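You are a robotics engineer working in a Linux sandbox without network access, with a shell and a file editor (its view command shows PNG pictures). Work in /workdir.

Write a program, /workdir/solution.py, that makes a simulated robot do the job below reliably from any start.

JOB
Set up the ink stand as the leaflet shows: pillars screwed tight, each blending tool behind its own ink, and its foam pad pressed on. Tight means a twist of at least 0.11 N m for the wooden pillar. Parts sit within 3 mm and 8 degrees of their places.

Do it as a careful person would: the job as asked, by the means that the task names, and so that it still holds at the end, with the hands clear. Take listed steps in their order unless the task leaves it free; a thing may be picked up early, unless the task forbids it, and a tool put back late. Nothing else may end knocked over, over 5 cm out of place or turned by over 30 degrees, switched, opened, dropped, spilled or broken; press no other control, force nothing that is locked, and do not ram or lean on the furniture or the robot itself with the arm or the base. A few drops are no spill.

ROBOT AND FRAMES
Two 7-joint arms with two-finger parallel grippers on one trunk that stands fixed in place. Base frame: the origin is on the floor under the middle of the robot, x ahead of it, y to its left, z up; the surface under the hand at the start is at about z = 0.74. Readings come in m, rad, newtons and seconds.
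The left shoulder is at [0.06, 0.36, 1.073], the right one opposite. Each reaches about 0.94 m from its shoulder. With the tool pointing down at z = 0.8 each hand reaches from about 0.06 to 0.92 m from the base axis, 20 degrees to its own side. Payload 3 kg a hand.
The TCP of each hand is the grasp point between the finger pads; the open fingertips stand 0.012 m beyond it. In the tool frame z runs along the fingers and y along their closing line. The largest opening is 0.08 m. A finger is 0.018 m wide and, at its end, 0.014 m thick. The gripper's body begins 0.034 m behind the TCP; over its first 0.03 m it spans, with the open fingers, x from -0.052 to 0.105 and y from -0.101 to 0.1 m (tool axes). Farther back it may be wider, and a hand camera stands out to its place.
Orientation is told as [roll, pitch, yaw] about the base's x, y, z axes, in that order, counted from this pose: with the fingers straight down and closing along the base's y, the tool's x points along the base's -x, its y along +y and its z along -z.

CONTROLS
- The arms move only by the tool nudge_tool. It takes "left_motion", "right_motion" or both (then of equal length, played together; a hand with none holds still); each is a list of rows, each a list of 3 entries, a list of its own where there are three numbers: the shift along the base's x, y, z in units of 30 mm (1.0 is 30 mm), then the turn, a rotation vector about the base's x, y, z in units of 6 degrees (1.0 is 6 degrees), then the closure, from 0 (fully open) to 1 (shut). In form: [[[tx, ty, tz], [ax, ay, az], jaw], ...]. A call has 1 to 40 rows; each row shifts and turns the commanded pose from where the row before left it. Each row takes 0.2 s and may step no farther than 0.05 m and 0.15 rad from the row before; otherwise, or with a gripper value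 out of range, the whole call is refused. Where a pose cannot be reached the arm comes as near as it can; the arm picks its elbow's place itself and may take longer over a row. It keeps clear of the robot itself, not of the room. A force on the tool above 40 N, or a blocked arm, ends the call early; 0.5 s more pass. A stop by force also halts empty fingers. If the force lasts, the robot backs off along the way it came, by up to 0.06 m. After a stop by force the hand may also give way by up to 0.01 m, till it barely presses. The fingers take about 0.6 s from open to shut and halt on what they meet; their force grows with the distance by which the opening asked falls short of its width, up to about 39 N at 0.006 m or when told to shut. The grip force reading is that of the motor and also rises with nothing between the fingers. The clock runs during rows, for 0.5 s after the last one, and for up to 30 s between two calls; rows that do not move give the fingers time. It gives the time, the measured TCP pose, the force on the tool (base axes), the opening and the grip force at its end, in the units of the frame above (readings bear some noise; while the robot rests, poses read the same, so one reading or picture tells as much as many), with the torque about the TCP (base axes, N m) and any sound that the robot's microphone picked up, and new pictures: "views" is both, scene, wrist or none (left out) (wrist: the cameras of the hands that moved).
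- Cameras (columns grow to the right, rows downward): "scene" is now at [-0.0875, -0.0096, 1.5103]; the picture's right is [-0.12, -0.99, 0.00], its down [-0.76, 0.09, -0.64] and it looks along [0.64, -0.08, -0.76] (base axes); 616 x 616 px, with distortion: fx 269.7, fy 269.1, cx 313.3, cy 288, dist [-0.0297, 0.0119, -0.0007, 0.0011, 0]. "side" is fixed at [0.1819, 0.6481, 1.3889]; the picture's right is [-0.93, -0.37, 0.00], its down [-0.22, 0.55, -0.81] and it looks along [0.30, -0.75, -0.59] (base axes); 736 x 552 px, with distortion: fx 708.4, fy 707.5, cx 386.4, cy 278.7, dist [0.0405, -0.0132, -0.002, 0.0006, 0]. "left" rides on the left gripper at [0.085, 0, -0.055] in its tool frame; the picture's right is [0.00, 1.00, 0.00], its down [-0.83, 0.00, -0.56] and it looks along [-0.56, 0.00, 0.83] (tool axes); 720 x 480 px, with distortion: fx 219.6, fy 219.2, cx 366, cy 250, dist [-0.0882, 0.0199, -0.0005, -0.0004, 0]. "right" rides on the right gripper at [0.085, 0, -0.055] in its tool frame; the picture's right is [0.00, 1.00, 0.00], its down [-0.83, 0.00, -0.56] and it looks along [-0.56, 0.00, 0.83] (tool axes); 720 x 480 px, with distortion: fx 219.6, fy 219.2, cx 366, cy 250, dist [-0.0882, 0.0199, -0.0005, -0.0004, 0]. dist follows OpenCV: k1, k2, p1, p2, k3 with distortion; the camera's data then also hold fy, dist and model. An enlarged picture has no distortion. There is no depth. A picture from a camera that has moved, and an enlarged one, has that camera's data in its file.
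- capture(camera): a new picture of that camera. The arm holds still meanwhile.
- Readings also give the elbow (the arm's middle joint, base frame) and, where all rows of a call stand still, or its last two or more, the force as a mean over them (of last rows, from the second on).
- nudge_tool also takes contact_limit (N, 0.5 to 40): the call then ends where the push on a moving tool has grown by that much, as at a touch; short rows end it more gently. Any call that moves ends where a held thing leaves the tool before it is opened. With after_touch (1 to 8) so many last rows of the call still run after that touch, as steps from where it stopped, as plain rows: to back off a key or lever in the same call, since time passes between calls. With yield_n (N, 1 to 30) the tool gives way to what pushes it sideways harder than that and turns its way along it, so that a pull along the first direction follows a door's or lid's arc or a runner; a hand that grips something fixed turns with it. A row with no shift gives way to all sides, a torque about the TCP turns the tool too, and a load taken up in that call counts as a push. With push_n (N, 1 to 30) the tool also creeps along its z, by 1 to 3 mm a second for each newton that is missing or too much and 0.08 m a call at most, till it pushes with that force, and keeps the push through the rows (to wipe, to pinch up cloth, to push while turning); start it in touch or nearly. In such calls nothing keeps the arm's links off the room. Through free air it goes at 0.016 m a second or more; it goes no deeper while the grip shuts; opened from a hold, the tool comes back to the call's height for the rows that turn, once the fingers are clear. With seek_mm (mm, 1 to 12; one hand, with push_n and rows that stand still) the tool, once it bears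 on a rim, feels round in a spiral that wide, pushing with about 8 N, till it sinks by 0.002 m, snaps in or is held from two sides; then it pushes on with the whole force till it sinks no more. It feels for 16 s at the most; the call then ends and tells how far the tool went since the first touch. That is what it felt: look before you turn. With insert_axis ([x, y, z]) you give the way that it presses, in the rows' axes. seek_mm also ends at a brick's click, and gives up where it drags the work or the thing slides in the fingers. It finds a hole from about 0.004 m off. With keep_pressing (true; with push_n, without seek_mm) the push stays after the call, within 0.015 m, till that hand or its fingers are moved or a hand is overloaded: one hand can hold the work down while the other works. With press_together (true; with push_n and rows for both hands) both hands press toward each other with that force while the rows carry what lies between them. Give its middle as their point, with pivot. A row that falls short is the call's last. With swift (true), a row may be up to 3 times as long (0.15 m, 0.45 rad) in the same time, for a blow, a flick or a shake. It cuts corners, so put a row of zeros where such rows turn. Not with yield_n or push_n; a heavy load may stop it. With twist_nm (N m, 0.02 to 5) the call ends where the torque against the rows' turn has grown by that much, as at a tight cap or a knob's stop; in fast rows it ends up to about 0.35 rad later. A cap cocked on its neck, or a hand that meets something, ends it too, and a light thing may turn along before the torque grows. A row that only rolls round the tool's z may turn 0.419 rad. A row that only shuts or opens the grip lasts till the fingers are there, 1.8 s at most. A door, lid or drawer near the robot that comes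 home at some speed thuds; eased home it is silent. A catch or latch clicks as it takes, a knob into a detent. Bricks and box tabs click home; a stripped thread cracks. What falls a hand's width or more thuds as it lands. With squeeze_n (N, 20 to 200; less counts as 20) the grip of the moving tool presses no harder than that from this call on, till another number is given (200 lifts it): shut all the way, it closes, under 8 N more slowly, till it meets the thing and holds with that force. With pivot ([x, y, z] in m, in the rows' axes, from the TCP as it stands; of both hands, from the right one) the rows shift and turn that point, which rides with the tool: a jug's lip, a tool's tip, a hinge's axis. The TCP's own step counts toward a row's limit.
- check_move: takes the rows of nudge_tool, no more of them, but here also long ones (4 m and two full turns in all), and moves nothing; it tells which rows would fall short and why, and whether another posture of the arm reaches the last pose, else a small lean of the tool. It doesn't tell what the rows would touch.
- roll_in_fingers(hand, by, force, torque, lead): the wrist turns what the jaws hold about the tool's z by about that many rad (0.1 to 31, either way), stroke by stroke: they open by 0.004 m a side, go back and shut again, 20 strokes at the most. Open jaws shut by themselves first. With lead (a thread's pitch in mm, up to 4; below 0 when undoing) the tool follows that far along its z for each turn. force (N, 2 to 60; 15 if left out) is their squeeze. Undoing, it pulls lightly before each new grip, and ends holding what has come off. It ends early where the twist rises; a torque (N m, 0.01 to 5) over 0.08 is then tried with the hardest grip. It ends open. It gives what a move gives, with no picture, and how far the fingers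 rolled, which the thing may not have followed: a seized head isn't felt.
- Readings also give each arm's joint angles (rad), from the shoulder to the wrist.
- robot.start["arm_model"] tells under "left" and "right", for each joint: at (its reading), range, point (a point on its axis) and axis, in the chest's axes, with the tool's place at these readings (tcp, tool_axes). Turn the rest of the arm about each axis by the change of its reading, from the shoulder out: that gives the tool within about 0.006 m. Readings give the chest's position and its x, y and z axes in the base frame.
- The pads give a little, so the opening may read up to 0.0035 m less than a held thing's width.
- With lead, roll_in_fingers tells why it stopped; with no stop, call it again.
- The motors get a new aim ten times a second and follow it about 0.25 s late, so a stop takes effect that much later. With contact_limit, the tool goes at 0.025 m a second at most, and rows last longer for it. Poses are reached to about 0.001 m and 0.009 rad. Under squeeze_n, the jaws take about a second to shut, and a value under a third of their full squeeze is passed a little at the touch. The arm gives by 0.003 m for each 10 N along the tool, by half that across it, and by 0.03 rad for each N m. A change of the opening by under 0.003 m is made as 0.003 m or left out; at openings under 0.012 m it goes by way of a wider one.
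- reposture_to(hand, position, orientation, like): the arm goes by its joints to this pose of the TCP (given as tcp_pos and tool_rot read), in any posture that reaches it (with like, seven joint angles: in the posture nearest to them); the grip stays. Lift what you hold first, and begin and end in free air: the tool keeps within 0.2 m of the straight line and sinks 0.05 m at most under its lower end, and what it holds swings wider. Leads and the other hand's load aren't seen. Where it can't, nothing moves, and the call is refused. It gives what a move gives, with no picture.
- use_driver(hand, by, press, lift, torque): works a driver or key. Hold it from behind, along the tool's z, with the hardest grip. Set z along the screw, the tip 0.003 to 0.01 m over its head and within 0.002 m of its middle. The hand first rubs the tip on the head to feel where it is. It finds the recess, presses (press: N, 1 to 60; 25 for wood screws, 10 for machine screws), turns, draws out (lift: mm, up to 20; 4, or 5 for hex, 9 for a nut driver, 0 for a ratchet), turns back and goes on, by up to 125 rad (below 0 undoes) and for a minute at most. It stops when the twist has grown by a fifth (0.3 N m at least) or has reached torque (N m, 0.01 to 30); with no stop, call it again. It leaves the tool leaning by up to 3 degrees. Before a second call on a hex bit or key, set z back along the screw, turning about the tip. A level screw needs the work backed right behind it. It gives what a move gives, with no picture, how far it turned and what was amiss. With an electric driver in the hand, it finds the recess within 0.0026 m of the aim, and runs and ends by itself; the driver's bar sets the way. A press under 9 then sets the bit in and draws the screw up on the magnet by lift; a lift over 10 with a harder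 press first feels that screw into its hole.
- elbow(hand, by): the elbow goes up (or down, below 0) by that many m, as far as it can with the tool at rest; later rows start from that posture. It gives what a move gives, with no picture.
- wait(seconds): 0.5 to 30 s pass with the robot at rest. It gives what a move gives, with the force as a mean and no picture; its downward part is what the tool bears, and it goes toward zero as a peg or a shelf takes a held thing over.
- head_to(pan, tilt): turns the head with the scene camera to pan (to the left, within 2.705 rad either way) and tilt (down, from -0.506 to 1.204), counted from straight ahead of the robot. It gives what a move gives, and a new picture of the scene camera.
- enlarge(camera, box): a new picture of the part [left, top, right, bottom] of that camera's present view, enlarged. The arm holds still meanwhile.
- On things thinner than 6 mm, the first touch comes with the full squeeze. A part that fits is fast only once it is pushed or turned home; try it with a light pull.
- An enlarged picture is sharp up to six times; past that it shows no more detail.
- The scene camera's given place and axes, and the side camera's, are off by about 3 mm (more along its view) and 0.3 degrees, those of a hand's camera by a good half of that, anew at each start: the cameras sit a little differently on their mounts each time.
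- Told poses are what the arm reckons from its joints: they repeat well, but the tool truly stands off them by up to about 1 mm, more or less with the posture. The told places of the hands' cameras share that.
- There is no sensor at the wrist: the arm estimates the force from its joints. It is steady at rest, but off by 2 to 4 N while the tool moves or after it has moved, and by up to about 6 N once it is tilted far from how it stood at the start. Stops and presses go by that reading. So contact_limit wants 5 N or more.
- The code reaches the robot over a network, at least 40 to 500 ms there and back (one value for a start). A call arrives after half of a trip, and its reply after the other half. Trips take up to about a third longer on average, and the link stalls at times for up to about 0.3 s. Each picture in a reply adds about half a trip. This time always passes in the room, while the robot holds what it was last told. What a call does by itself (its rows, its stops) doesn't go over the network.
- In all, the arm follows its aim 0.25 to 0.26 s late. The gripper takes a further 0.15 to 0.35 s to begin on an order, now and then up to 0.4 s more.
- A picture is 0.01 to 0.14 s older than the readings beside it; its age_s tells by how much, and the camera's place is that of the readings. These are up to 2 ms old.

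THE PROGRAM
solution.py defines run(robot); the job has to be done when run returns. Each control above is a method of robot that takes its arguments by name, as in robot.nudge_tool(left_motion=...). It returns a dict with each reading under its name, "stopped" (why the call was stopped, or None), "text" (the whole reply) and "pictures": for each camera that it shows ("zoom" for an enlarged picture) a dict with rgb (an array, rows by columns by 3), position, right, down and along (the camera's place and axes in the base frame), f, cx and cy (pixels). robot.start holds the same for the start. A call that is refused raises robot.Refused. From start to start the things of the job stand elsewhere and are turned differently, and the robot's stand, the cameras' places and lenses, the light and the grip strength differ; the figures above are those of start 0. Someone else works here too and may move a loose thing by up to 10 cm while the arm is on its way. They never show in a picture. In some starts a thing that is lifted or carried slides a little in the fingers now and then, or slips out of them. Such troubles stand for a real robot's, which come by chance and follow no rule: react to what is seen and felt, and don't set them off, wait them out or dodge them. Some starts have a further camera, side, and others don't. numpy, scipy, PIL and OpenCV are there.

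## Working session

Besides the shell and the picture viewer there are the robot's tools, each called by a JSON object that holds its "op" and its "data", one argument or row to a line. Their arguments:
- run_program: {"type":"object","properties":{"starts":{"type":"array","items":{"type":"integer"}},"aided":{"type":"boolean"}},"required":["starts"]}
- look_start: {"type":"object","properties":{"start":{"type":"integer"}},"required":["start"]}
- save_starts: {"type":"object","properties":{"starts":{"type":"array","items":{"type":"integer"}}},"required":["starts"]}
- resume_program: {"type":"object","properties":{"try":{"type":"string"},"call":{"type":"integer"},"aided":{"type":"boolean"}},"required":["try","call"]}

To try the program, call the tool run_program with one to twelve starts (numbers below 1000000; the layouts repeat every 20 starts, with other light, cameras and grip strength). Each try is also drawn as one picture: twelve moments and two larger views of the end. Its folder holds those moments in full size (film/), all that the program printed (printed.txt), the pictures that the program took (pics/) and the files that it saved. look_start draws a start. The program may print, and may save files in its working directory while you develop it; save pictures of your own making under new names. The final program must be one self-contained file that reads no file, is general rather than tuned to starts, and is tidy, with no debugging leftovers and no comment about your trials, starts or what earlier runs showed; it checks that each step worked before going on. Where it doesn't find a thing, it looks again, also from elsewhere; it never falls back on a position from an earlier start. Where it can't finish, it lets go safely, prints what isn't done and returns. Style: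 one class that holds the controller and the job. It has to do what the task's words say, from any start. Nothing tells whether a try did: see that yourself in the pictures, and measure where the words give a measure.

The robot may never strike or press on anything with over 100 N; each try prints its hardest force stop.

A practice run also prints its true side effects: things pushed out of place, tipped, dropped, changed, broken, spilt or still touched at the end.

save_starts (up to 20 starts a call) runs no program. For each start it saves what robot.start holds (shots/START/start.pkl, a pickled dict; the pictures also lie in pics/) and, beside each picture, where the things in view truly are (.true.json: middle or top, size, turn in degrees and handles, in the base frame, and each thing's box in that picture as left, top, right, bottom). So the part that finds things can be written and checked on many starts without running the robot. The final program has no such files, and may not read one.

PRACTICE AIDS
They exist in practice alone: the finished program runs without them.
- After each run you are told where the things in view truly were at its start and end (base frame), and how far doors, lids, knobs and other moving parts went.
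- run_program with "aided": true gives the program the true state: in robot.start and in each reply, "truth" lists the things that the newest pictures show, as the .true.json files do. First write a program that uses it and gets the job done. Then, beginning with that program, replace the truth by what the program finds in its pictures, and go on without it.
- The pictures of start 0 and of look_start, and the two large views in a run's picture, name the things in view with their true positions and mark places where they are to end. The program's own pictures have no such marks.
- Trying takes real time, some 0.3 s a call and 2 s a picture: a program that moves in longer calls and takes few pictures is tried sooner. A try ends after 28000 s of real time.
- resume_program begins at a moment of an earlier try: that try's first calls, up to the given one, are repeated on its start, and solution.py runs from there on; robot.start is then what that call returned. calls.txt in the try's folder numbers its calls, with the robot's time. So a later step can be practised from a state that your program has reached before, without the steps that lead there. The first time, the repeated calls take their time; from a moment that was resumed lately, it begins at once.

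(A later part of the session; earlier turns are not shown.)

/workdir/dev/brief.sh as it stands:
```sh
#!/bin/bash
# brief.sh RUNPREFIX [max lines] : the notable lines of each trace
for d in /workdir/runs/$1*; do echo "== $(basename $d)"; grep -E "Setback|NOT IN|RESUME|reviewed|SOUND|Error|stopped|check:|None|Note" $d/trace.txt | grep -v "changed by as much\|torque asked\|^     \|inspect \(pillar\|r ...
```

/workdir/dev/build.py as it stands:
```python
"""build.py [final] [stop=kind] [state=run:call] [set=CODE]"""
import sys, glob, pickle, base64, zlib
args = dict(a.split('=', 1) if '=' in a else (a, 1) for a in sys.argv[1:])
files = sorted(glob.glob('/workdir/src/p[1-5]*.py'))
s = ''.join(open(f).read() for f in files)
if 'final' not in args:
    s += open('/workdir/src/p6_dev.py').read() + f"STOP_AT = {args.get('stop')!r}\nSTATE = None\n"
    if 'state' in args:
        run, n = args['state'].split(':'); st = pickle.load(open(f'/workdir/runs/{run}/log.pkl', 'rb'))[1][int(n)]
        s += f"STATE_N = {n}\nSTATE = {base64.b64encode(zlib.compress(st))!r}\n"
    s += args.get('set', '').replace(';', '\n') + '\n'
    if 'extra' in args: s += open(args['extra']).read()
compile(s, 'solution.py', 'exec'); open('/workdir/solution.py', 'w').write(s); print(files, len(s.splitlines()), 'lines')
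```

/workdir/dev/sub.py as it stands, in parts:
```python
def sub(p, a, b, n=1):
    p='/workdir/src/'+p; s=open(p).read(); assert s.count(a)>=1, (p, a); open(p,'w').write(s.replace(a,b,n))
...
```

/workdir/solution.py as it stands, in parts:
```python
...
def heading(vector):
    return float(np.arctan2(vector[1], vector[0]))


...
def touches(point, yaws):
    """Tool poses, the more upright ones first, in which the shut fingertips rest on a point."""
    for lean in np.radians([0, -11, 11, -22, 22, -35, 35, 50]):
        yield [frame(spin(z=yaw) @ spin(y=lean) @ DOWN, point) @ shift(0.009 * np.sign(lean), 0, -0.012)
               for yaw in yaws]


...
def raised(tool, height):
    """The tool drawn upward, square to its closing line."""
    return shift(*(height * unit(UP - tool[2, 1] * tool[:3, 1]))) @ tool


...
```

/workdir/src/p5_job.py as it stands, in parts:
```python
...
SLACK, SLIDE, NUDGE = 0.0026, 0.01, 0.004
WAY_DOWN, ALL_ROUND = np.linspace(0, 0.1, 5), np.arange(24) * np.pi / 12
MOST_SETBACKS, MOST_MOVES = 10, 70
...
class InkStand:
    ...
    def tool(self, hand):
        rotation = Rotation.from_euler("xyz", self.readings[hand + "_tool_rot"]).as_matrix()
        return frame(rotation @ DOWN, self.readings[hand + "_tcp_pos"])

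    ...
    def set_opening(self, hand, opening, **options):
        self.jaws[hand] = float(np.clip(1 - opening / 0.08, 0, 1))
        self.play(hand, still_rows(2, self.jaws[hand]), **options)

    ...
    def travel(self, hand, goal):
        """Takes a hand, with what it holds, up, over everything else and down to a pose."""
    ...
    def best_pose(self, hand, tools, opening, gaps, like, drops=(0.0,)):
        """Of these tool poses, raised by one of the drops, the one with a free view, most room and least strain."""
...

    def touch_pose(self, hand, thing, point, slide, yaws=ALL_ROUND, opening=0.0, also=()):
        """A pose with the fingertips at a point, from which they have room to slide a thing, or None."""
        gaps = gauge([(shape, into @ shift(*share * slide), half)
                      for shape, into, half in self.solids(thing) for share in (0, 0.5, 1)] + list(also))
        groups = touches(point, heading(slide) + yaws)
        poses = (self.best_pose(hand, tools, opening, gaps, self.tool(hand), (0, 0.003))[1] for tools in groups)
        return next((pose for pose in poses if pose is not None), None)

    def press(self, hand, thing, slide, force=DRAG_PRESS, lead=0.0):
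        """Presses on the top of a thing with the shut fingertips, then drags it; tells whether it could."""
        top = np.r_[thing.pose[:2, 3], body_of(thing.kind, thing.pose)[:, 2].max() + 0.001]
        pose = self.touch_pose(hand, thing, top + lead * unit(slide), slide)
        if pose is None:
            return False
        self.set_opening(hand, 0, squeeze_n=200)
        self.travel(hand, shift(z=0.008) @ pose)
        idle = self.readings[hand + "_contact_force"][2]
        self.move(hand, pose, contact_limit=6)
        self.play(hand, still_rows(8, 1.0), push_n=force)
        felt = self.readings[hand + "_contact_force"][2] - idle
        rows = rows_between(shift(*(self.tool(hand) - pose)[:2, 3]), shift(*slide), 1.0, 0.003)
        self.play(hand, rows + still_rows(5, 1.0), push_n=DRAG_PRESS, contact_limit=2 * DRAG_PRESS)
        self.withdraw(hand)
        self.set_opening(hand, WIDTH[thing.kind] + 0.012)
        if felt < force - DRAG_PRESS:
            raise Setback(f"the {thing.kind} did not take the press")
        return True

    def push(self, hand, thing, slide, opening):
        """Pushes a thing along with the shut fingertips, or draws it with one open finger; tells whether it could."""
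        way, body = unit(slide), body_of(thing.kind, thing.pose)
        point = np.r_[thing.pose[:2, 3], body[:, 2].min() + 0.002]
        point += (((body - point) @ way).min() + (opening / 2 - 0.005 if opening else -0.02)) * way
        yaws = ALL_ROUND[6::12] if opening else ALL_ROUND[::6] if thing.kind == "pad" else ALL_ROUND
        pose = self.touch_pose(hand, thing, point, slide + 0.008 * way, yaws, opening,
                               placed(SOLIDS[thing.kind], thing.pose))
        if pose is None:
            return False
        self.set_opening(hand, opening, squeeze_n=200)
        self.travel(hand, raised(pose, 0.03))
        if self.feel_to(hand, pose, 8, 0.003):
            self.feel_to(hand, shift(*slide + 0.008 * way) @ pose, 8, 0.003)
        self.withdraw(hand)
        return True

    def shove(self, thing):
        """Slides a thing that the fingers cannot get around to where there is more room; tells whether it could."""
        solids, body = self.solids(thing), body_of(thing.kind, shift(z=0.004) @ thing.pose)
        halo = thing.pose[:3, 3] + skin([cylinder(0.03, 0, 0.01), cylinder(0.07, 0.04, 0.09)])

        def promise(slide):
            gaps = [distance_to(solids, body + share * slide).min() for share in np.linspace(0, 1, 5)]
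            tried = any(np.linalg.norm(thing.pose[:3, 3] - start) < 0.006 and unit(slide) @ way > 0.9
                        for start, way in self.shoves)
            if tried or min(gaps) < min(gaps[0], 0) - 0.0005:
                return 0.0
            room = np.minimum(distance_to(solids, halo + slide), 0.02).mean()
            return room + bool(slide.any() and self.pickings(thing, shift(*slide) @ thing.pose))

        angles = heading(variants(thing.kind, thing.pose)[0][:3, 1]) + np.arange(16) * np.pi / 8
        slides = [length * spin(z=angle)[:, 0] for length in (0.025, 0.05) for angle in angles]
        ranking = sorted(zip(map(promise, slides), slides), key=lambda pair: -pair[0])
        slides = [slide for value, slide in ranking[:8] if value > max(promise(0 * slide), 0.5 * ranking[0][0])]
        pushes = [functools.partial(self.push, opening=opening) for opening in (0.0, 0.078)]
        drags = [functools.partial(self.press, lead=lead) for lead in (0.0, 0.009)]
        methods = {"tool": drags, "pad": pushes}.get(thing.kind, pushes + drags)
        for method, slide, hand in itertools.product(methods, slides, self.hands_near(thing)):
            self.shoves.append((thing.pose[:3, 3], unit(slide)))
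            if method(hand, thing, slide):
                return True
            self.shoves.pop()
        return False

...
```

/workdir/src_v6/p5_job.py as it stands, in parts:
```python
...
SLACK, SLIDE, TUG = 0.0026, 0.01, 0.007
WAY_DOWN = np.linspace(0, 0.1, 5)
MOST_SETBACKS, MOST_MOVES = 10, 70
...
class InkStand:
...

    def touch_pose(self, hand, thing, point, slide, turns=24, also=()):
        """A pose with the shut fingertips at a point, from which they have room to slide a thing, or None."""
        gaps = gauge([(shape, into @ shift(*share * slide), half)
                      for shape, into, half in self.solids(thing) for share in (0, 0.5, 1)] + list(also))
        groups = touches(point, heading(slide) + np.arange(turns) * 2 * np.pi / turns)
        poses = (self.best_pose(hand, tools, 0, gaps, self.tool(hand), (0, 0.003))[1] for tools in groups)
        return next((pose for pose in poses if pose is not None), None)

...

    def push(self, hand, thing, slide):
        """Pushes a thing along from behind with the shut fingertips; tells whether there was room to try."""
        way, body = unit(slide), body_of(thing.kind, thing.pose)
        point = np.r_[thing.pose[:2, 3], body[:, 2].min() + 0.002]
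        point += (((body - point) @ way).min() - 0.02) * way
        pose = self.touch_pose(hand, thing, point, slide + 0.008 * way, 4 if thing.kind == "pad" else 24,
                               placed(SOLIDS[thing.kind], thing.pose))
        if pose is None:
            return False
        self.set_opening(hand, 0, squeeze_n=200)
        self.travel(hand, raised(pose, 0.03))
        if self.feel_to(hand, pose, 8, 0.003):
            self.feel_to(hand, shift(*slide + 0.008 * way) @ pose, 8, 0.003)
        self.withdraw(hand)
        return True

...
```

```bash
cd /workdir && cp -r src src_v7pre && cat > /tmp/e1.py <<'EOF'
from sub import *
f='src/p5_job.py'
sub(f,'WAY_DOWN, ALL_ROUND = np.linspace(0, 0.1, 5), np.arange(24) * np.pi / 12','WAY_DOWN = np.linspace(0, 0.1, 5)')
sub(f,'''    def touch_pose(self, hand, thing, point, slide, yaws=ALL_ROUND, opening=0.0, also=()):
        """A pose with the fingertips at a point, from which they have room to slide a thing, or None."""''','''    def touch_pose(self, hand, thing, point, slide, turns=24, also=()):
        """A pose with the shut fingertips at a point, from which they have room to slide a thing, or None."""''')
sub(f,'''        groups = touches(point, heading(slide) + yaws)
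        poses = (self.best_pose(hand, tools, opening, gaps, self.tool(hand), (0, 0.003))[1] for tools in groups)''','''        groups = touches(point, heading(slide) + np.arange(turns) * 2 * np.pi / turns)
        poses = (self.best_pose(hand, tools, 0, gaps, self.tool(hand), (0, 0.003))[1] for tools in groups)''')
sub(f,'''    def push(self, hand, thing, slide, opening):
        """Pushes a thing along with the shut fingertips, or draws it with one open finger; tells whether it could."""''','''    def push(self, hand, thing, slide):
        """Pushes a thing along from behind with the shut fingertips; tells whether there was room to try."""''')
sub(f,'''        point += (((body - point) @ way).min() + (opening / 2 - 0.005 if opening else -0.02)) * way
        yaws = ALL_ROUND[6::12] if opening else ALL_ROUND[::6] if thing.kind == "pad" else ALL_ROUND
        pose = self.touch_pose(hand, thing, point, slide + 0.008 * way, yaws, opening,''','''        point += (((body - point) @ way).min() - 0.02) * way
        pose = self.touch_pose(hand, thing, point, slide + 0.008 * way, 4 if thing.kind == "pad" else 24,''')
sub(f,'''        self.set_opening(hand, opening, squeeze_n=200)
        self.travel(hand, raised(pose, 0.03))''','''        self.set_opening(hand, 0, squeeze_n=200)
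        self.travel(hand, raised(pose, 0.03))''')
sub(f,'''        pushes = [functools.partial(self.push, opening=opening) for opening in (0.0, 0.078)]
        drags = [functools.partial(self.press, lead=lead) for lead in (0.0, 0.009)]
        methods = {"tool": drags, "pad": pushes}.get(thing.kind, pushes + drags)''','''        drags = [self.press, functools.partial(self.press, lead=0.009)]
        methods = {"tool": drags, "pad": [self.push]}.get(thing.kind, [self.push] + drags)''')
EOF
PYTHONPATH=dev python /tmp/e1.py && python dev/build.py final && python -m pyflakes solution.py; awk 'length>120' solution.py | wc -l; wc -l solution.py; cat src/p6_dev.py; cat dev/mock.py | head -150
```

```text
23
1899 solution.py


# ---- DEV ONLY
import pickle, time, traceback
np.set_printoptions(precision=4, suppress=True, linewidth=200)
TRACE = open('trace.txt', 'w')
_print = print
def print(*a):
    _print(*a, file=TRACE, flush=True)
    if str(a[0]).startswith(('Not done', 'Traceback')) or 'END' in a[1:2]: _print(*a)
def mm(v): return np.round(np.asarray(v) * 1000, 1).tolist()
def dg(v): return np.round(np.degrees(v), 1).tolist()
def show(p): return f"{mm(p[:3,3])} tilt {dg(tilt_of(p))} yaw {dg(heading(p[:3,0]))}"
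def showt(p): return f"{mm(p[:3,3])} rpy {dg(Rotation.from_matrix(p[:3,:3]@DOWN).as_euler('xyz'))}"
class Spy:
    def __init__(s, robot): s.r = robot; s.start = robot.start; s.Refused = robot.Refused; s.n = 0; s.truth = {}; s.t = 0
    def __getattr__(s, name):
        def f(**k):
            r = getattr(s.r, name)(**k); s.n += 1; s.t = r.get('time', s.t)
            for t in r.get('truth') or []: s.truth[t['name']] = t
            if r.get('stopped'): print(f'  [{s.n}] {name} stopped:', r['stopped'][:170].split('; the comm')[0], *([r.get(h + x) for h in HANDS if h + '_motion' in k for x in ('_tcp_pos', '_joint angles', '_contact_force')] if 'as much as' not in r['stopped'] else []))
            if name == 'check_move' and 'every row' not in r['text']: print(f'  [{s.n}] check:', r['text'][:200].replace('\n', ' '))
            if name == 'roll_in_fingers': print(f'  [{s.n}] rolled', {a: b for a, b in r.items() if 'roll' in a or 'stroke' in a}, r[k['hand'] + '_tcp_pos'], r[k['hand'] + '_wrist_torque'])
            for a in r:
                if ('sound' in a or 'heard' in a) and r[a]: print(f'  [{s.n}] SOUND', r[a])
            if 'push_n' in k: h = 'left' if 'left_motion' in k else 'right'; print(f'  [{s.n}] pushed', r[h + '_tcp_pos'], r[h + '_contact_force'], r.get(h + '_mean force'))
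            return r
        return f
class Dev(InkStand):
    def say(s, *a): print(f'[{s.robot.n} {s.robot.t:.0f}s cpu{time.process_time():.0f}]', *a)
    def err(s, thing):
        c = [(np.linalg.norm(d), d, n, t) for n, t in s.robot.truth.items() if thing.kind in n for d in [apply(thing.pose, [0, 0, -.026 * (thing.kind == 'tool')]) - t['centre']]]
        if not c: return ''
        _, d, n, t = min(c, key=lambda x: x[0]); return f"| {n.split()[0]} err {mm(d)} t{t['tilt']}"
    def look(s, camera, points):
        v = super().look(camera, points); s.lastview = v
        s.log[s.robot.n] = dict(pose=v.pose, f=v.f, middle=v.middle, gains=s.gains[camera], screens=list(v.screens), camera=camera, tool=s.tool(camera) if camera in HANDS else None, fixtures=dict(s.fixtures), things=[dict(vars(t)) for t in s.things], truth=dict(s.robot.truth))
        return v
    def calibrate(s, hand):
        super().calibrate(hand); s.say('cal', hand, show(s.plates[hand]), mm(difference(s.mounts[hand], CAMERA_MOUNT)))
    def survey(s):
        super().survey(); s.say('survey', 'rack' in s.fixtures and mm((inverse(s.fixtures['plate']) @ s.fixtures['rack'])[:3, 3]))
        for t in s.things:
            if t.seat is None: print('    ', t.kind, round(t.merit, 2), t.hue and round(float(t.hue)), show(t.pose), s.err(t))
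    def plan(s, thing):
        p = super().plan(thing)
        s.say('plan', thing.kind, s.seat_for(thing), p and f'{p.hand} cost {p.cost:.1f} final {p.final} open {p.opening:.3f} pick {showt(p.pick)} place {showt(p.place)}'); return p
    def inspect(s, hand, thing, *a):
        try: super().inspect(hand, thing, *a)
        finally: s.say('inspect', thing.kind, round(LAST[0].merit, 2), thing.hue and round(float(thing.hue)), show(thing.pose), s.err(thing))
    def inspect_held(s, hand, *a):
        before = s.held.in_hand; MERITS.clear()
        try: return super().inspect_held(hand, *a)
        finally: d = difference(s.held.in_hand, before); s.say('held', s.held.kind, np.round([MERITS[0], max(MERITS)], 2) if MERITS else None, 'open', s.opening(hand), 'change', mm(d[:3]), dg(d[3:]), s.err(s.held))
    def measure_seat(s, hand, seat):
        g = super().measure_seat(hand, seat); s.say('seat shift', mm(difference(g, s.seat_pose(s.held.kind, seat, hand))), 'q', round(QS[0], 2)); return g
    def settle(s, hand, goal, *a):
        n = s.robot.n; super().settle(hand, goal, *a); s.say('settled', s.robot.n - n, mm(difference(s.tool(hand), goal)))
    def release(s, hand):
        s.say('release at', show(s.tool(hand) @ s.held.in_hand), s.readings[hand + '_contact_force'], s.readings[hand + '_joint angles']); super().release(hand)
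    def in_place(s, hand, thing, goal, slack):
        ok = super().in_place(hand, thing, goal, slack); s.say('IN PLACE' if ok else 'NOT IN PLACE', thing.kind, mm(thing.pose[:3, 3] - goal[:3, 3]), dg(tilt_of(thing.pose))); return ok
    def holds_on(s, *a):
        ok = super().holds_on(*a); s.say('holds' if ok else 'Note LOOSE'); return ok
    def resume(s, thing, seat): s.say('RESUME', thing.kind, seat); super().resume(thing, seat)
    def touch_pose(s, hand, thing, point, slide, *yaws):
        p = super().touch_pose(hand, thing, point, slide, *yaws)
        if np.linalg.norm(slide) > .003 * (thing.kind == 'pad') and p is not None: s.say('Note', 'PUSH' if yaws else 'DRAG', hand, thing.kind, mm(apply(inverse(s.plates[hand]), thing.pose[:3, 3])), dg(tilt_of(thing.pose)), 'by', mm(slide))
        return p
    def review(s):
        s.say('REVIEW'); SEEN.clear()
        try: super().review()
        finally: s.say('reviewed', [(round(r.merit, 2), round(1000 * apart(r.pose, g), 1)) for g, r in SEEN])
    def advance(s, kind):
        s.states[s.robot.n] = pickle.dumps({k: v for k, v in vars(s).items() if k not in ('robot', 'log', 'states', 'lastview', 'readings', 'lenses')} | dict(readings={k: v for k, v in s.readings.items() if k != 'pictures'}, lenses={c: dict(l, rgb=np.empty(l['rgb'].shape[:2] + (0,))) for c, l in s.lenses.items()}))
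        s.say('ADVANCE', kind)
        if kind == STOP_AT: raise KeyError('stop')
        super().advance(kind)
LAST, MERITS, QS, SEEN = [None], [], [0], []
_sighting, _judged, _fit = sighting, judged, fit
def sighting(*a, **k): LAST[0] = _sighting(*a, **k); SEEN.append((a[1], LAST[0])); return LAST[0]
def fit(*a, **k): r = _fit(*a, **k); QS[0] = r[1]; MERITS.append(r[1]); return r
PULL = False
def report(d):
    spy = d.robot; spy.capture(camera='scene'); T = spy.truth
    P = np.array([t for t in spy.r.start['truth'] if 'rail' in t['name']][0]['centre']) + [-.13, 0, .004] if not STATE else d.plates['right'][:3, 3]
    errs = {}
    for n, t in T.items():
        kind = next((k for k in COUNT if k in n), None)
        if kind in (None, 'pillar'): continue
        seat = 0 if kind == 'rail' else d.order.index(n.split()[0])
        e = t['centre'] - (P + (inverse(d.plates['right']) @ d.seat_pose(kind, seat, 'right'))[:3, 3] - UP * .026 * (kind == 'tool'))
        errs.setdefault(kind, []).append(round(float(np.linalg.norm(e)) * 1000, 1) + 100 * (t['tilt'] > 4))
    d.say('END', 'true errors', errs)
    if PULL: gentle_pull(d)
def gentle_pull(d):
    out = []; spy = d.robot; T = spy.truth; hand = 'left'
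    for thing in d.seated('pad'):
        name = d.order[thing.seat]; get = lambda: np.array([[T[name + k]['yaw'], 1000 * T[name + k]['centre'][2]] for k in (' foam pad', ' blending tool')])
        d.jaws[hand] = 1 - .04 / .08
        for k in range(2):
            _, place = d.placing(hand, thing, grips('pad')[0][1], [thing.pose], False, d.tool(hand)); place = shift(z=.0015) @ place
            if not k: d.travel(hand, raised(place, .03)); d.inspect(hand, thing)
        a = get(); d.move(hand, place, contact_limit=10); d.settle(hand, place)
        d.set_opening(hand, .026); d.move(hand, stepped(place, np.r_[0, 0, .005, 0, 0, .26])); spy.capture(camera=hand)
        b = (get() - a).round().astype(int); out.append(f'{name} turn {b[:,0]} lift {b[:,1]}')
        d.move(hand, shift(z=.0005) @ place); d.set_opening(hand, .04); d.withdraw(hand)
    d.use(None); d.say('END', '; '.join(out))
def run(robot):
    spy = Spy(robot)
    if STATE: spy.start = dict(robot.start, pictures={})
    d = Dev(spy); d.log, d.states = {}, {}
    if STATE:
        import base64, zlib
        vars(d).update(pickle.loads(zlib.decompress(base64.b64decode(STATE)))); spy.n = STATE_N
    try: d.run()
    except Exception as e: print(str(e) if str(e) == "'stop'" else traceback.format_exc()[-900:])
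    d.say('END', d.unfinished())
    try:
        if spy.truth: report(d)
    except Exception: print(traceback.format_exc()[-500:])
    pickle.dump((d.log, d.states), open('log.pkl', 'wb'))
"""mock.py slip_probability seeds... : runs the job on a kinematic stand-in with perfect sight and random drops"""
import sys,time,io,traceback; sys.path.insert(0,'/workdir/dev')
import lib
from lib import *
from multiprocessing import Pool
class Robot:
    class Refused(Exception): pass
    def __init__(s,seed,slip):
        s.rng=np.random.default_rng(seed); s.slip=slip; s.events=[]; s.n=0
        s.fixtures,s.things,T=pickle.load(open(f'/workdir/data/{seed%20}/world.pkl','rb')); s.P=s.fixtures['plate']; s.fixtures['rack']=s.P@shift(.095,.279,.044)
        for t in s.things:
            if t.kind in('cube','tool','pad'):
                n=min((n for n in T if t.kind in n),key=lambda n:np.linalg.norm(T[n]['centre'][:2]-t.pose[:2,3])); t.hue=np.mean(INKS[n.split()[0]])
            t.pose=unsunk(t.kind,frame(None,t.pose[:3,3]) if t.kind in('tool','pad') else levelled(t.pose),s.solids(t))
        s.tools={h:frame(DOWN,(.42,.52*SIDE[h],1.08)) for h in HANDS}; s.open=dict.fromkeys(HANDS,.08); s.held=None; s.force=0
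        S=pickle.load(open('/workdir/shots/0/start.pkl','rb')); s.arms={h:arm_of(S,h) for h in HANDS}; s.q={h:easy_postures(s.arms[h],s.tools[h][None]) for h in HANDS}; s.sweeps=0; s.t=0
        s.start=dict(S,**s.reply()); s.start['pictures']={}
    def solids(s,*without): return [x for k,p in list(s.fixtures.items())+[(t.kind,t.pose) for t in s.things if not any(t is w for w in without)] for x in placed(SOLIDS[k],p)]
    def reply(s,stopped=None):
        r=dict(stopped=stopped); s.n+=1
        for h in HANDS: r.update({h+'_tcp_pos':s.tools[h][:3,3].tolist(),h+'_tool_rot':Rotation.from_matrix(s.tools[h][:3,:3]@DOWN).as_euler('xyz').tolist(),h+'_opening':s.open[h],h+'_contact_force':[0,0,s.force],h+'_joint angles':s.q[h][0].tolist()})
        return r
    def drop(s,t):
        rests=[r for r in USUAL_RESTS[t.kind]*2+OTHER_RESTS.get(t.kind,[]) if (t.kind,r[0]) in (('rail',0),('pillar',np.pi/2),('tool',1.42),('cube',0),('cube',np.pi/2),('cube',np.pi),('pad',0),('pad',np.pi),('pad',np.pi/2))]
        for k in range(3000):
            R=spin(z=s.rng.uniform(0,6.3) if t.kind!='rail' else s.rng.normal()*.2)@spin(y=rests[s.rng.integers(len(rests))][0]); p=t.pose[:3,3]+s.rng.normal(size=3)*(.02+k*.0001)
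            g=[x for k,q in s.fixtures.items() for x in placed(SOLIDS[k][:2],q)]; p[2]=surface_under(g,p[None])[0]+foot_depth(t.kind,R)
            if distance_to(s.solids(t),apply(frame(R,p),skin(SOLIDS[t.kind]))).min()>-.0005: break
        t.pose=frame(R,p); s.events.append(f'drop {t.kind} {(apply(inverse(s.P),p)*1000).round().astype(int).tolist()} t{np.degrees(tilt_of(t.pose)):.0f} h{np.degrees(heading(t.pose[:3,2])):.0f}')
    def nudge_tool(s,left_motion=None,right_motion=None,push_n=0,contact_limit=None,**k):
        h='left' if left_motion else 'right'; rows=left_motion or right_motion; assert len(rows)<=40; s.force=push_n
        for d,r,jaw in rows:
            step=np.r_[np.array(d)*.03,np.radians(6)*np.array(r)]; assert np.linalg.norm(step[:3])<=.05 and np.linalg.norm(step[3:])<=.15 and 0<=jaw<=1
            T=s.tools[h]=stepped(s.tools[h],step); want=.08*(1-jaw); s.t+=.2+.7/len(rows)
            s.q[h]=follow(s.arms[h],s.q[h],T[None])[0]; over=np.maximum(s.arms[h].limits[0]-s.q[h][0],s.q[h][0]-s.arms[h].limits[1])
            if over.max()>0: s.events.append(f'LIMIT{over.argmax()+1}:{over.max():.2f}')
            near=min(s.things,key=lambda t:distance_to(placed(SOLIDS[t.kind],t.pose),apply(T,[[0,0,.009]]))[0])
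            gap=distance_to(placed(SOLIDS[near.kind],near.pose),apply(T,[[0,0,.009]]))[0]
            if s.held and s.held.hand==h:
                t=s.held; t.pose=T@t.grip
                if want>WIDTH[t.kind]:
                    s.held=None; s.open[h]=want
                    for seat in range(COUNT[t.kind]):
                        g=s.job.seat_pose(t.kind,seat,h)
                        if np.linalg.norm((g-t.pose)[:2,3])<.002 and tilt_of(t.pose)<.1: t.pose[2,3]=g[2,3]; break
                    else:
                        a=tilt_of(t.pose); b=min({'tool':[1.42,0,np.pi],'pad':[0,np.pi/2,np.pi] if abs(a-np.pi/2)<.3 else [0,np.pi]}.get(t.kind,[0,np.pi/2,np.pi]),key=lambda x:abs(x-a))
                        t.pose=stepped(t.pose,np.r_[0,0,0,unit(np.cross(UP,t.pose[:3,2]))*(b-a)]); t.pose[2,3]=surface_under(s.solids(t),t.pose[None,:3,3])[0]+(.0075 if (t.kind,b)==('tool',0) else foot_depth(t.kind,t.pose[:3,:3]))
                elif np.linalg.norm(step[:2])>.01 and s.rng.random()<s.slip and sum('drop' in e for e in s.events)<3:
                    s.held=None; s.open[h]=0; s.drop(t); return s.reply('the held thing left the tool')
            elif want<.02 and s.open[h]>WIDTH[near.kind] and gap<.002: s.held=near; near.hand=h; near.grip=inverse(T)@near.pose; s.open[h]=.021 if near.kind=='pad' else WIDTH[near.kind]-.001
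            else:
                s.open[h]=want
                if push_n and gap<.012: near.pose=shift(*step[:2])@near.pose
            if not contact_limit and not push_n and np.abs(step).max()>0:
                d=distance_to(s.solids(s.held,near if gap<.012 else None),apply(T,hand_skin(round(s.open[h]*1000)))).min()
                if d<-.001: s.events.append(f'HIT{d*1000:.0f}')
        return s.reply()
    def reposture_to(s,hand,position,orientation,like):
        h=hand; way=np.linspace(s.q[h][0],like,25); tools=forward(s.arms[h],way)[0]; P=tools[:,:3,3]; u=unit(P[-1]-P[0]); s.sweeps+=1; s.t+=1+1.6*np.abs(way[-1]-way[0]).max()
        if np.linalg.norm(np.cross(P-P[0],u),axis=1).max()>.19 or P[:,2].min()<min(P[0,2],P[-1,2])-.045: s.events.append('refused'); raise s.Refused('no way')
        s.q[h]=way[-1:]; s.tools[h]=frame(Rotation.from_euler('xyz',orientation).as_matrix()@DOWN,position); assert np.abs(s.tools[h]-tools[-1]).max()<.003
        if s.held:
            t=s.held; t.pose=s.tools[h]@t.grip
            if s.rng.random()<6*s.slip and sum('drop' in e for e in s.events)<3:
                t.pose=tools[s.rng.integers(25)]@t.grip; s.held=None; s.open[h]=0; s.drop(t); return s.reply('the held thing left the tool')
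        return s.reply()
    def roll_in_fingers(s,**k): return s.reply('torque asked')
class Job(InkStand):
    def look(s,camera,points): return SimpleNamespace(screens=[],pose=np.eye(4))
    def find_kit(s): s.fixtures=dict(s.robot.fixtures); s.plates=dict.fromkeys(HANDS,s.robot.P); s.order='brown blue green red yellow'.split()
    def survey(s):
        for h in HANDS: s.overviews(h)
        s.surveys+=1; s.things=[t for t in s.things if t.seat is not None]
        s.things+=[SimpleNamespace(kind=t.kind,pose=t.pose.copy(),hue=t.hue,seat=None,merit=1,checked=False) for t in s.robot.things if not any(o.kind==t.kind and apart(o.pose,t.pose)<.005 for o in s.things)]
    def head_fits(s,hand,pose,guesses): return [(g,k) for k,g in enumerate(guesses)]
    def set_down(s,*a): s.robot.events.append('s'); super().set_down(*a)
def patch(r):
    def seen(kind,guess,*a,**k):
        t=min((t for t in r.things if t.kind==kind),key=lambda t:apart(t.pose,guess)); squash=guess[:3,:3]@guess[:3,:3].T
        v=t.pose@frame(spin(z=heading((t.pose[:3,:3].T@guess[:3,:3])[:,0]))) if kind not in PERIOD else min(variants(kind,t.pose),key=lambda p:np.linalg.norm(p-guess))
        return SimpleNamespace(kind=kind,pose=v if np.allclose(squash,np.eye(3),atol=1e-3) else guess,merit=float(apart(t.pose,guess)<.012),quality=float(apart(t.pose,guess)<.012),hue=t.hue,seat=None)
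    lib.sighting=lib.judged=seen; lib.fit=lambda kind,guess,*a:(guess,1.0) if len(a)<4 else (lambda x:(x.pose,x.merit))(seen(kind,guess))
def job(seed):
    r=Robot(seed,float(sys.argv[1])); t0=time.time(); patch(r)
    j=r.job=Job(r); out=io.StringIO()
    try:
        with contextlib.redirect_stdout(out): j.run()
    except Exception: r.events.append(traceback.format_exc()[-500:])
    msgs=[m for m in dict.fromkeys(out.getvalue().splitlines()) if 'left the tool' not in m and 'Not done' not in m]
    return f"{seed} {'FAIL' if j.unfinished() else 'ok'} {time.time()-t0:.0f}s {r.n} calls {r.sweeps} sweeps {r.t:.0f}s: "+' '.join(r.events)[:600]+' '+' '.join(msgs)
if __name__=='__main__':
    with Pool(2) as p:
        for o in p.imap(job,map(int,sys.argv[2:])): print(o,flush=True)Traceback (most recent call last):
  File "/tmp/e1.py", line 3, in <module>
    sub(f,'WAY_DOWN, ALL_ROUND = np.linspace(0, 0.1, 5), np.arange(24) * np.pi / 12','WAY_DOWN = np.linspace(0, 0.1, 5)')
    ~~~^^^^^^^^^^^^^^^^^^^^^^^^^^^^^^^^^^^^^^^^^^^^^^^^^^^^^^^^^^^^^^^^^^^^^^^^^^^^^^^^^^^^^^^^^^^^^^^^^^^^^^^^^^^^^^^^^^
  File "/workdir/dev/sub.py", line 2, in sub
    p='/workdir/src/'+p; s=open(p).read(); assert s.count(a)>=1, (p, a); open(p,'w').write(s.replace(a,b,n))
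                           ~~~~^^^
FileNotFoundError: [Errno 2] No such file or directory: '/workdir/src/src/p5_job.py'
```

```bash
cd /workdir && sed -i "s#f='src/p5_job.py'#f='p5_job.py'#" /tmp/e1.py && PYTHONPATH=dev python /tmp/e1.py && python dev/build.py final && (python -m pyflakes solution.py; awk 'length>120' solution.py | wc -l; wc -l solution.py); cat dev/build.py; cat dev/brief.sh
```

```text
['/workdir/src/p1_head.py', '/workdir/src/p2_geom.py', '/workdir/src/p3_vision.py', '/workdir/src/p4_find.py', '/workdir/src/p4b_hand.py', '/workdir/src/p5_job.py'] 1779 lines
0
1779 solution.py
"""build.py [final] [stop=kind] [state=run:call] [set=CODE]"""
import sys, glob, pickle, base64, zlib
args = dict(a.split('=', 1) if '=' in a else (a, 1) for a in sys.argv[1:])
files = sorted(glob.glob('/workdir/src/p[1-5]*.py'))
s = ''.join(open(f).read() for f in files)
if 'final' not in args:
    s += open('/workdir/src/p6_dev.py').read() + f"STOP_AT = {args.get('stop')!r}\nSTATE = None\n"
    if 'state' in args:
        run, n = args['state'].split(':'); st = pickle.load(open(f'/workdir/runs/{run}/log.pkl', 'rb'))[1][int(n)]
        s += f"STATE_N = {n}\nSTATE = {base64.b64encode(zlib.compress(st))!r}\n"
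    s += args.get('set', '').replace(';', '\n') + '\n'
    if 'extra' in args: s += open(args['extra']).read()
compile(s, 'solution.py', 'exec'); open('/workdir/solution.py', 'w').write(s); print(files, len(s.splitlines()), 'lines')
#!/bin/bash
# brief.sh RUNPREFIX [max lines] : the notable lines of each trace
for d in /workdir/runs/$1*; do echo "== $(basename $d)"; grep -E "Setback|NOT IN|RESUME|reviewed|SOUND|Error|stopped|check:|None|Note" $d/trace.txt | grep -v "changed by as much\|torque asked\|^     \|inspect \(pillar\|rail\)" | sed 's/; the commanded.*//; s/ cpu[0-9]*//' | cut -c1-150 | head -${2:-12}; done
python3.13: No module named pyflakes
```

```bash
cd /workdir && cat src/p1_head.py src/p2_geom.py
```

```text
"""Sets up the ink stand as its leaflet shows, with two arms and their cameras.

Poses are 4 x 4 matrices in the base frame, lengths are metres and angles radians.
Things are found by fitting the edges of their known shapes to enlarged pictures.
"""
import collections
import contextlib
import functools
import itertools
from types import SimpleNamespace

import cv2
import numpy as np
from numpy.linalg import inv as inverse
from scipy.spatial.transform import Rotation

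HANDS = ("left", "right")
SIDE = {"left": 1.0, "right": -1.0}
UP = np.array([0.0, 0.0, 1.0])
TABLE_Z = 0.74

# The parts in the leaflet's order, and what each is put on.
COUNT = {"pillar": 2, "rail": 1, "cube": 5, "tool": 5, "pad": 5}
HOST = {"pillar": "plate", "rail": "plate", "cube": "plate", "tool": "rail", "pad": "tool"}

# The kit, in the frame of the base plate: middle of its top, x from the pockets to the studs.
TABLE_LEVEL, BOARD_LEVEL, RACK_LEVEL, LEAFLET_LEVEL = -0.028, -0.018, 0.044, 0.109
STUD_X, STUD_Y, STUD_HEIGHT = 0.030, 0.128, 0.012
POCKET_X, POCKET_HALF, POCKET_DEPTH = -0.032, 0.01675, 0.007
PLACES_Y = (0.088, 0.044, 0.0, -0.044, -0.088)
PILLAR_LENGTH, PIN_LENGTH = 0.0664, 0.015
RAIL_THICKNESS = 0.008
HEAD_HEIGHT, PAD_HEIGHT = 0.015, 0.011
DRAWING_SCALE = 0.3135


def box(x0, x1, y0, y1, z0, z1):
    low, high = np.array([x0, y0, z0]), np.array([x1, y1, z1])
    return "box", (low + high) / 2, np.abs(high - low) / 2


def cylinder(radius, z0, z1, x=0.0, y=0.0):
    return "cylinder", np.array([x, y, (z0 + z1) / 2]), np.array([radius, radius, (z1 - z0) / 2])


SOLIDS = {
    "plate": [box(-0.06, 0.06, -0.146, 0.146, BOARD_LEVEL, 0)]
    + [cylinder(0.003, 0, STUD_HEIGHT, STUD_X, y) for y in (-STUD_Y, STUD_Y)],
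    "leaflet": [box(-0.1485, 0.1485, -0.21, 0.21, -0.02, 0)],
    "drawing": [],
    "board": [box(-0.13, 0.17, -0.37, 0.37, TABLE_LEVEL, BOARD_LEVEL), box(-0.6, 0.8, -1, 1, -0.1, TABLE_LEVEL)]
    + [box(0.103, 0.157, y - 0.008, y + 0.008, BOARD_LEVEL, -0.007) for y in (-0.06, 0.06)]
    + [box(0.034 * i, 0.068 * i, 0.122 * j, 0.155 * j, BOARD_LEVEL, -0.007) for i in (-1, 1) for j in (-1, 1)],
    "rack": [box(-0.057, 0.057, -0.077, 0.077, BOARD_LEVEL - RACK_LEVEL, 0)],
    "pillar": [cylinder(0.012, -0.0325, 0.0325), cylinder(0.0028, 0.0325, 0.0325 + PIN_LENGTH)],
    "rail": [box(-0.02, 0.02, -0.142, 0.142, -0.004, 0.004)],
    "cube": [box(-0.0158, 0.0158, -0.0158, 0.0158, -0.0098, 0.0098)],
    "tool": [cylinder(0.0148, -0.0075, 0.0075), cylinder(0.0059, -0.034, -0.0075),
             cylinder(0.0074, -0.053, -0.034), cylinder(0.004, -0.059, -0.053)],
    "pad": [cylinder(0.0147, -0.0055, 0.0047)],
}

# Edges to look for. The last figure is 1 where the inside is the brighter side, -1 where it is
# the darker one and 0 where any change of colour will do.
#   rect: x, y, z, half x, half y     ring: x, y, z, radius
#   flanks: z0, z1, radius            corners: z0, z1, half side
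EDGES = {
    "plate": [("rect", 0, 0, 0, 0.06, 0.146, 1)]
    + [("rect", POCKET_X, y, 0, POCKET_HALF, POCKET_HALF, -1) for y in PLACES_Y],
    "leaflet": [("rect", 0, 0, 0, 0.1485, 0.21, 1)]
    + [("rect", x, y, 0, 0.0645, 0.0492, 1) for x in (-0.074, 0.057) for y in 0.1005 * np.arange(-1.5, 2)],
    "drawing": [("rect", 0, 0, 0, 0.06 * DRAWING_SCALE, 0.146 * DRAWING_SCALE, -1)]
    + [("ring", x * DRAWING_SCALE, y * DRAWING_SCALE, 0, 0.016 * DRAWING_SCALE, 0)
       for x in (STUD_X, POCKET_X) for y in PLACES_Y],
    "rack": [("rect", 0, 0, 0, 0.057, 0.077, 1)],
    "pillar": [("flanks", -0.031, 0.031, 0.012, 0), ("ring", 0, 0, -0.0325, 0.012, 0),
               ("ring", 0, 0, 0.0332, 0.012, 0), ("flanks", 0.0335, 0.0435, 0.0028, 0)],
    "rail": [("rect", 0, 0, 0.004, 0.02, 0.142, 0)]
    + [("ring", 0, y, 0.004, 0.008, -1) for y in PLACES_Y]
    + [("ring", 0, y, 0.004, 0.0033, -1) for y in (-STUD_Y, STUD_Y)],
    "cube": [("ring", 0, 0, 0.01, 0.0124, 1), ("ring", 0, 0, 0.01, 0.0113, -1),
             ("rect", 0, 0, 0.01, 0.0135, 0.0135, 0), ("rect", 0, 0, 0.0097, 0.0157, 0.0157, 0),
             ("rect", 0, 0, 0.001, 0.016, 0.016, -1), ("rect", 0, 0, -0.0097, 0.0158, 0.0158, 0),
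             ("corners", -0.009, 0.009, 0.0157, 0)],
    "tool": [("ring", 0, 0, 0.0075, 0.0146, 0), ("ring", 0, 0, -0.0075, 0.0147, 0),
             ("flanks", -0.007, 0.006, 0.0147, 0), ("flanks", -0.029, -0.022, 0.0059, -1),
             ("flanks", -0.049, -0.042, 0.0074, -1), ("ring", 0, 0, -0.059, 0.004, -1)],
    "pad": [("ring", 0, 0, 0.0047, 0.0149, 0), ("ring", 0, 0, 0, 0.0149, 0),
            ("ring", 0, 0, -0.0055, 0.0147, 0), ("flanks", -0.005, 0.004, 0.0148, 0)],
}

# Lines on the surfaces along which a thing shows each of its colours.
PAINTS = {
    "plate": {"white": [("rect", 0.025, 0, 0, 0.025, 0.11, 0)]},
    "leaflet": {"white": [("rect", 0, 0, 0, 0.14, 0.2, 0)]},
    "drawing": {},
    "rack": {"wood": [("rect", 0, 0, 0, 0.05, 0.07, 0)]},
    "pillar": {"wood": [("ring", 0, 0, z, 0.012, 0) for z in (-0.02, 0, 0.02)] + [("ring", 0, 0, 0.0325, 0.008, 0)],
               "brass": [("ring", 0, 0, z, 0.0028, 0) for z in (0.037, 0.04, 0.042, 0.044)]
               + [("ring", 0, 0, 0.0475, 0.001, 0)]},
    "rail": {"white": [("rect", 0, 0, 0.004, 0.014, 0.115, 0)]},
    "cube": {"ink": [("ring", 0, 0, 0.01, 0.007, 0), ("rect", 0, 0, 0.0055, 0.016, 0.016, 0)],
             "white": [("rect", 0, 0, -0.0055, 0.016, 0.016, 0), ("ring", 0, 0, -0.01, 0.01, 0)]},
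    "tool": {"ink": [("ring", 0, 0, z, 0.0148, 0) for z in (-0.003, 0.001)],
             "black": [("ring", 0, 0, 0.0075, 0.009, 0)], "dark": [("ring", 0, 0, -0.045, 0.0074, 0)]},
    "pad": {"ink": [("ring", 0, 0, 0.0047, 0.011, 0), ("ring", 0, 0, 0.002, 0.015, 0)],
            "foam": [("ring", 0, 0, 0.0047, 0.012, 0)],
            "grey": [("ring", 0, 0, -0.0055, 0.009, 0)]},
}

# The ranges of hue, saturation and brightness that a colour keeps in any light.
INKS = {"red": (-10, 11), "brown": (17, 31), "yellow": (39, 56), "green": (66, 150), "blue": (205, 250)}
SHADES = {"white": [(-60, 300), (0, 0.22), (60, 300)], "black": [(-60, 300), (0, 0.25), (0, 90)],
          "grey": [(-60, 300), (0, 0.25), (60, 230)], "wood": [(28, 44), (0.25, 0.62), (80, 300)],
          "brass": [(33, 52), (0.45, 1), (80, 300)], "ink": [(-60, 300), (0.22, 1), (15, 300)],
          "foam": [(-60, 300), (0.3, 1), (70, 300)], "dark": [(-60, 300), (0, 1), (0, 90)]}

# How each kind of thing may lie: its tilt, and the turn after which it looks the same again.
USUAL_RESTS = {"rail": [(0, np.pi)], "cube": [(0, np.pi / 2)], "tool": [(0, 0)], "pad": [(0, 0)],
               "pillar": [(0, 0), (np.pi / 2, 2 * np.pi)]}
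OTHER_RESTS = {"cube": [(np.pi / 2, 2 * np.pi), (np.pi, np.pi / 2)], "pad": [(np.pi / 2, 2 * np.pi), (np.pi, 0)],
               "tool": [(0, 0), (1.0, 2 * np.pi), (1.42, 2 * np.pi), (1.8, 2 * np.pi), (np.pi, 0)]}


# ---------------------------------------------------------------- geometry

def frame(rotation=None, position=(0, 0, 0)):
    pose = np.eye(4)
    if rotation is not None:
        pose[:3, :3] = rotation
    pose[:3, 3] = position
    return pose


def spin(x=0.0, y=0.0, z=0.0):
    """The rotation matrix of a rotation vector."""
    return cv2.Rodrigues(np.array([x, y, z], float))[0]


def shift(x=0.0, y=0.0, z=0.0):
    return frame(None, (x, y, z))


def apply(pose, points):
    return np.asarray(points, float) @ pose[:3, :3].T + pose[:3, 3]


def unit(vector):
    return vector / np.maximum(np.linalg.norm(vector, axis=-1, keepdims=True), 1e-12)


def wrap(angle):
    return (angle + np.pi) % (2 * np.pi) - np.pi


def heading(vector):
    return float(np.arctan2(vector[1], vector[0]))


def swing(start, end):
    """The rotation vector of the shortest turn from one direction to another."""
    axis = np.cross(start, end)
    return unit(axis) * np.arctan2(np.linalg.norm(axis), np.dot(start, end))


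def tilt_of(pose):
    return float(np.arccos(np.clip(pose[2, 2], -1, 1)))


def levelled(pose, limit=0.07):
    """The pose without its tilt, where that is small enough to be ignored."""
    return stepped(pose, np.r_[0, 0, 0, swing(pose[:3, 2], UP)]) if tilt_of(pose) < limit else pose


def difference(pose, other):
    """The shift and the rotation vector that lead from other to pose."""
    turn = Rotation.from_matrix(pose[:3, :3] @ inverse(other[:3, :3])).as_rotvec()
    return np.r_[pose[:3, 3] - other[:3, 3], turn]


def stepped(pose, step):
    return frame(spin(*step[3:]) @ pose[:3, :3], pose[:3, 3] + step[:3])


def apart(pose, other):
    return float(np.linalg.norm(pose[:3, 3] - other[:3, 3]))


def placed(solids, pose):
    """Solids as (shape, transform into the solid's own frame, half sizes)."""
    return [(shape, inverse(pose @ shift(*middle)), half) for shape, middle, half in solids]


def corners_of(solids):
    signs = np.array(list(itertools.product((-1, 1), repeat=3)))
    return np.concatenate([middle + signs * half for _, middle, half in solids])


def skin(solids):
    """Points all over the surfaces of the solids, closer together on the small ones."""
    points = []
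    for shape, middle, half in solids:
        spacings = np.clip(0.4 * np.median(half), 0.005, (0.009, 0.02, 0.009) if shape == "box" else 0.02)
        ticks = [np.linspace(-1, 1, int(count) + 1) for count in np.ceil(2 * half / spacings)]
        grid = np.stack(np.meshgrid(*ticks), -1).reshape(-1, 3)
        grid = grid[np.abs(grid).max(1) == 1]
        if shape == "cylinder":
            grid[:, :2] = unit(grid[:, :2]) * np.abs(grid[:, :2]).max(1, keepdims=True)
        points.append(middle + grid * half)
    return np.concatenate(points)


def distance_to(solids, points):
    """How far each point is from the nearest of the placed solids; below zero inside one."""
    nearest = np.full(len(points), np.inf)
    for shape, into, half in solids:
        local = np.abs(apply(into, points))
        if shape == "box":
            out = local - half
        else:
            out = np.c_[np.hypot(local[:, 0], local[:, 1]), local[:, 2]] - half[1:]
        outside = np.sqrt((np.maximum(out, 0) ** 2).sum(1))
        nearest = np.minimum(nearest, outside + np.minimum(out.max(1), 0))
    return nearest


def hidden(solids, points, eye, margin):
    """Which points have one of the placed solids, grown by margin, between them and the eye."""
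    covered = np.zeros(len(points), bool)
    for shape, into, half in solids:
        start = apply(into, points)
        way = apply(into, eye) - start + 1e-12
        ends = np.stack([(-half - margin - start) / way, (half + margin - start) / way])
        enter, leave = ends.min(0), ends.max(0)
        if shape == "cylinder":
            a = (way[:, :2] ** 2).sum(1)
            b = (way[:, :2] * start[:, :2]).sum(1)
            c = (start[:, :2] ** 2).sum(1) - (half[0] + margin) ** 2
            root = np.sqrt(np.maximum(b * b - a * c, 0))
            enter[:, 0], leave[:, 0] = (-b - root) / a, (-b + root) / a
        covered |= np.maximum(enter.max(1), 0) < np.minimum(leave.min(1), 1)
    return covered
```

```bash
cd /workdir && python dev/build.py set='PULL=True'
```

```text
['/workdir/src/p1_head.py', '/workdir/src/p2_geom.py', '/workdir/src/p3_vision.py', '/workdir/src/p4_find.py', '/workdir/src/p4b_hand.py', '/workdir/src/p5_job.py'] 1904 lines
```

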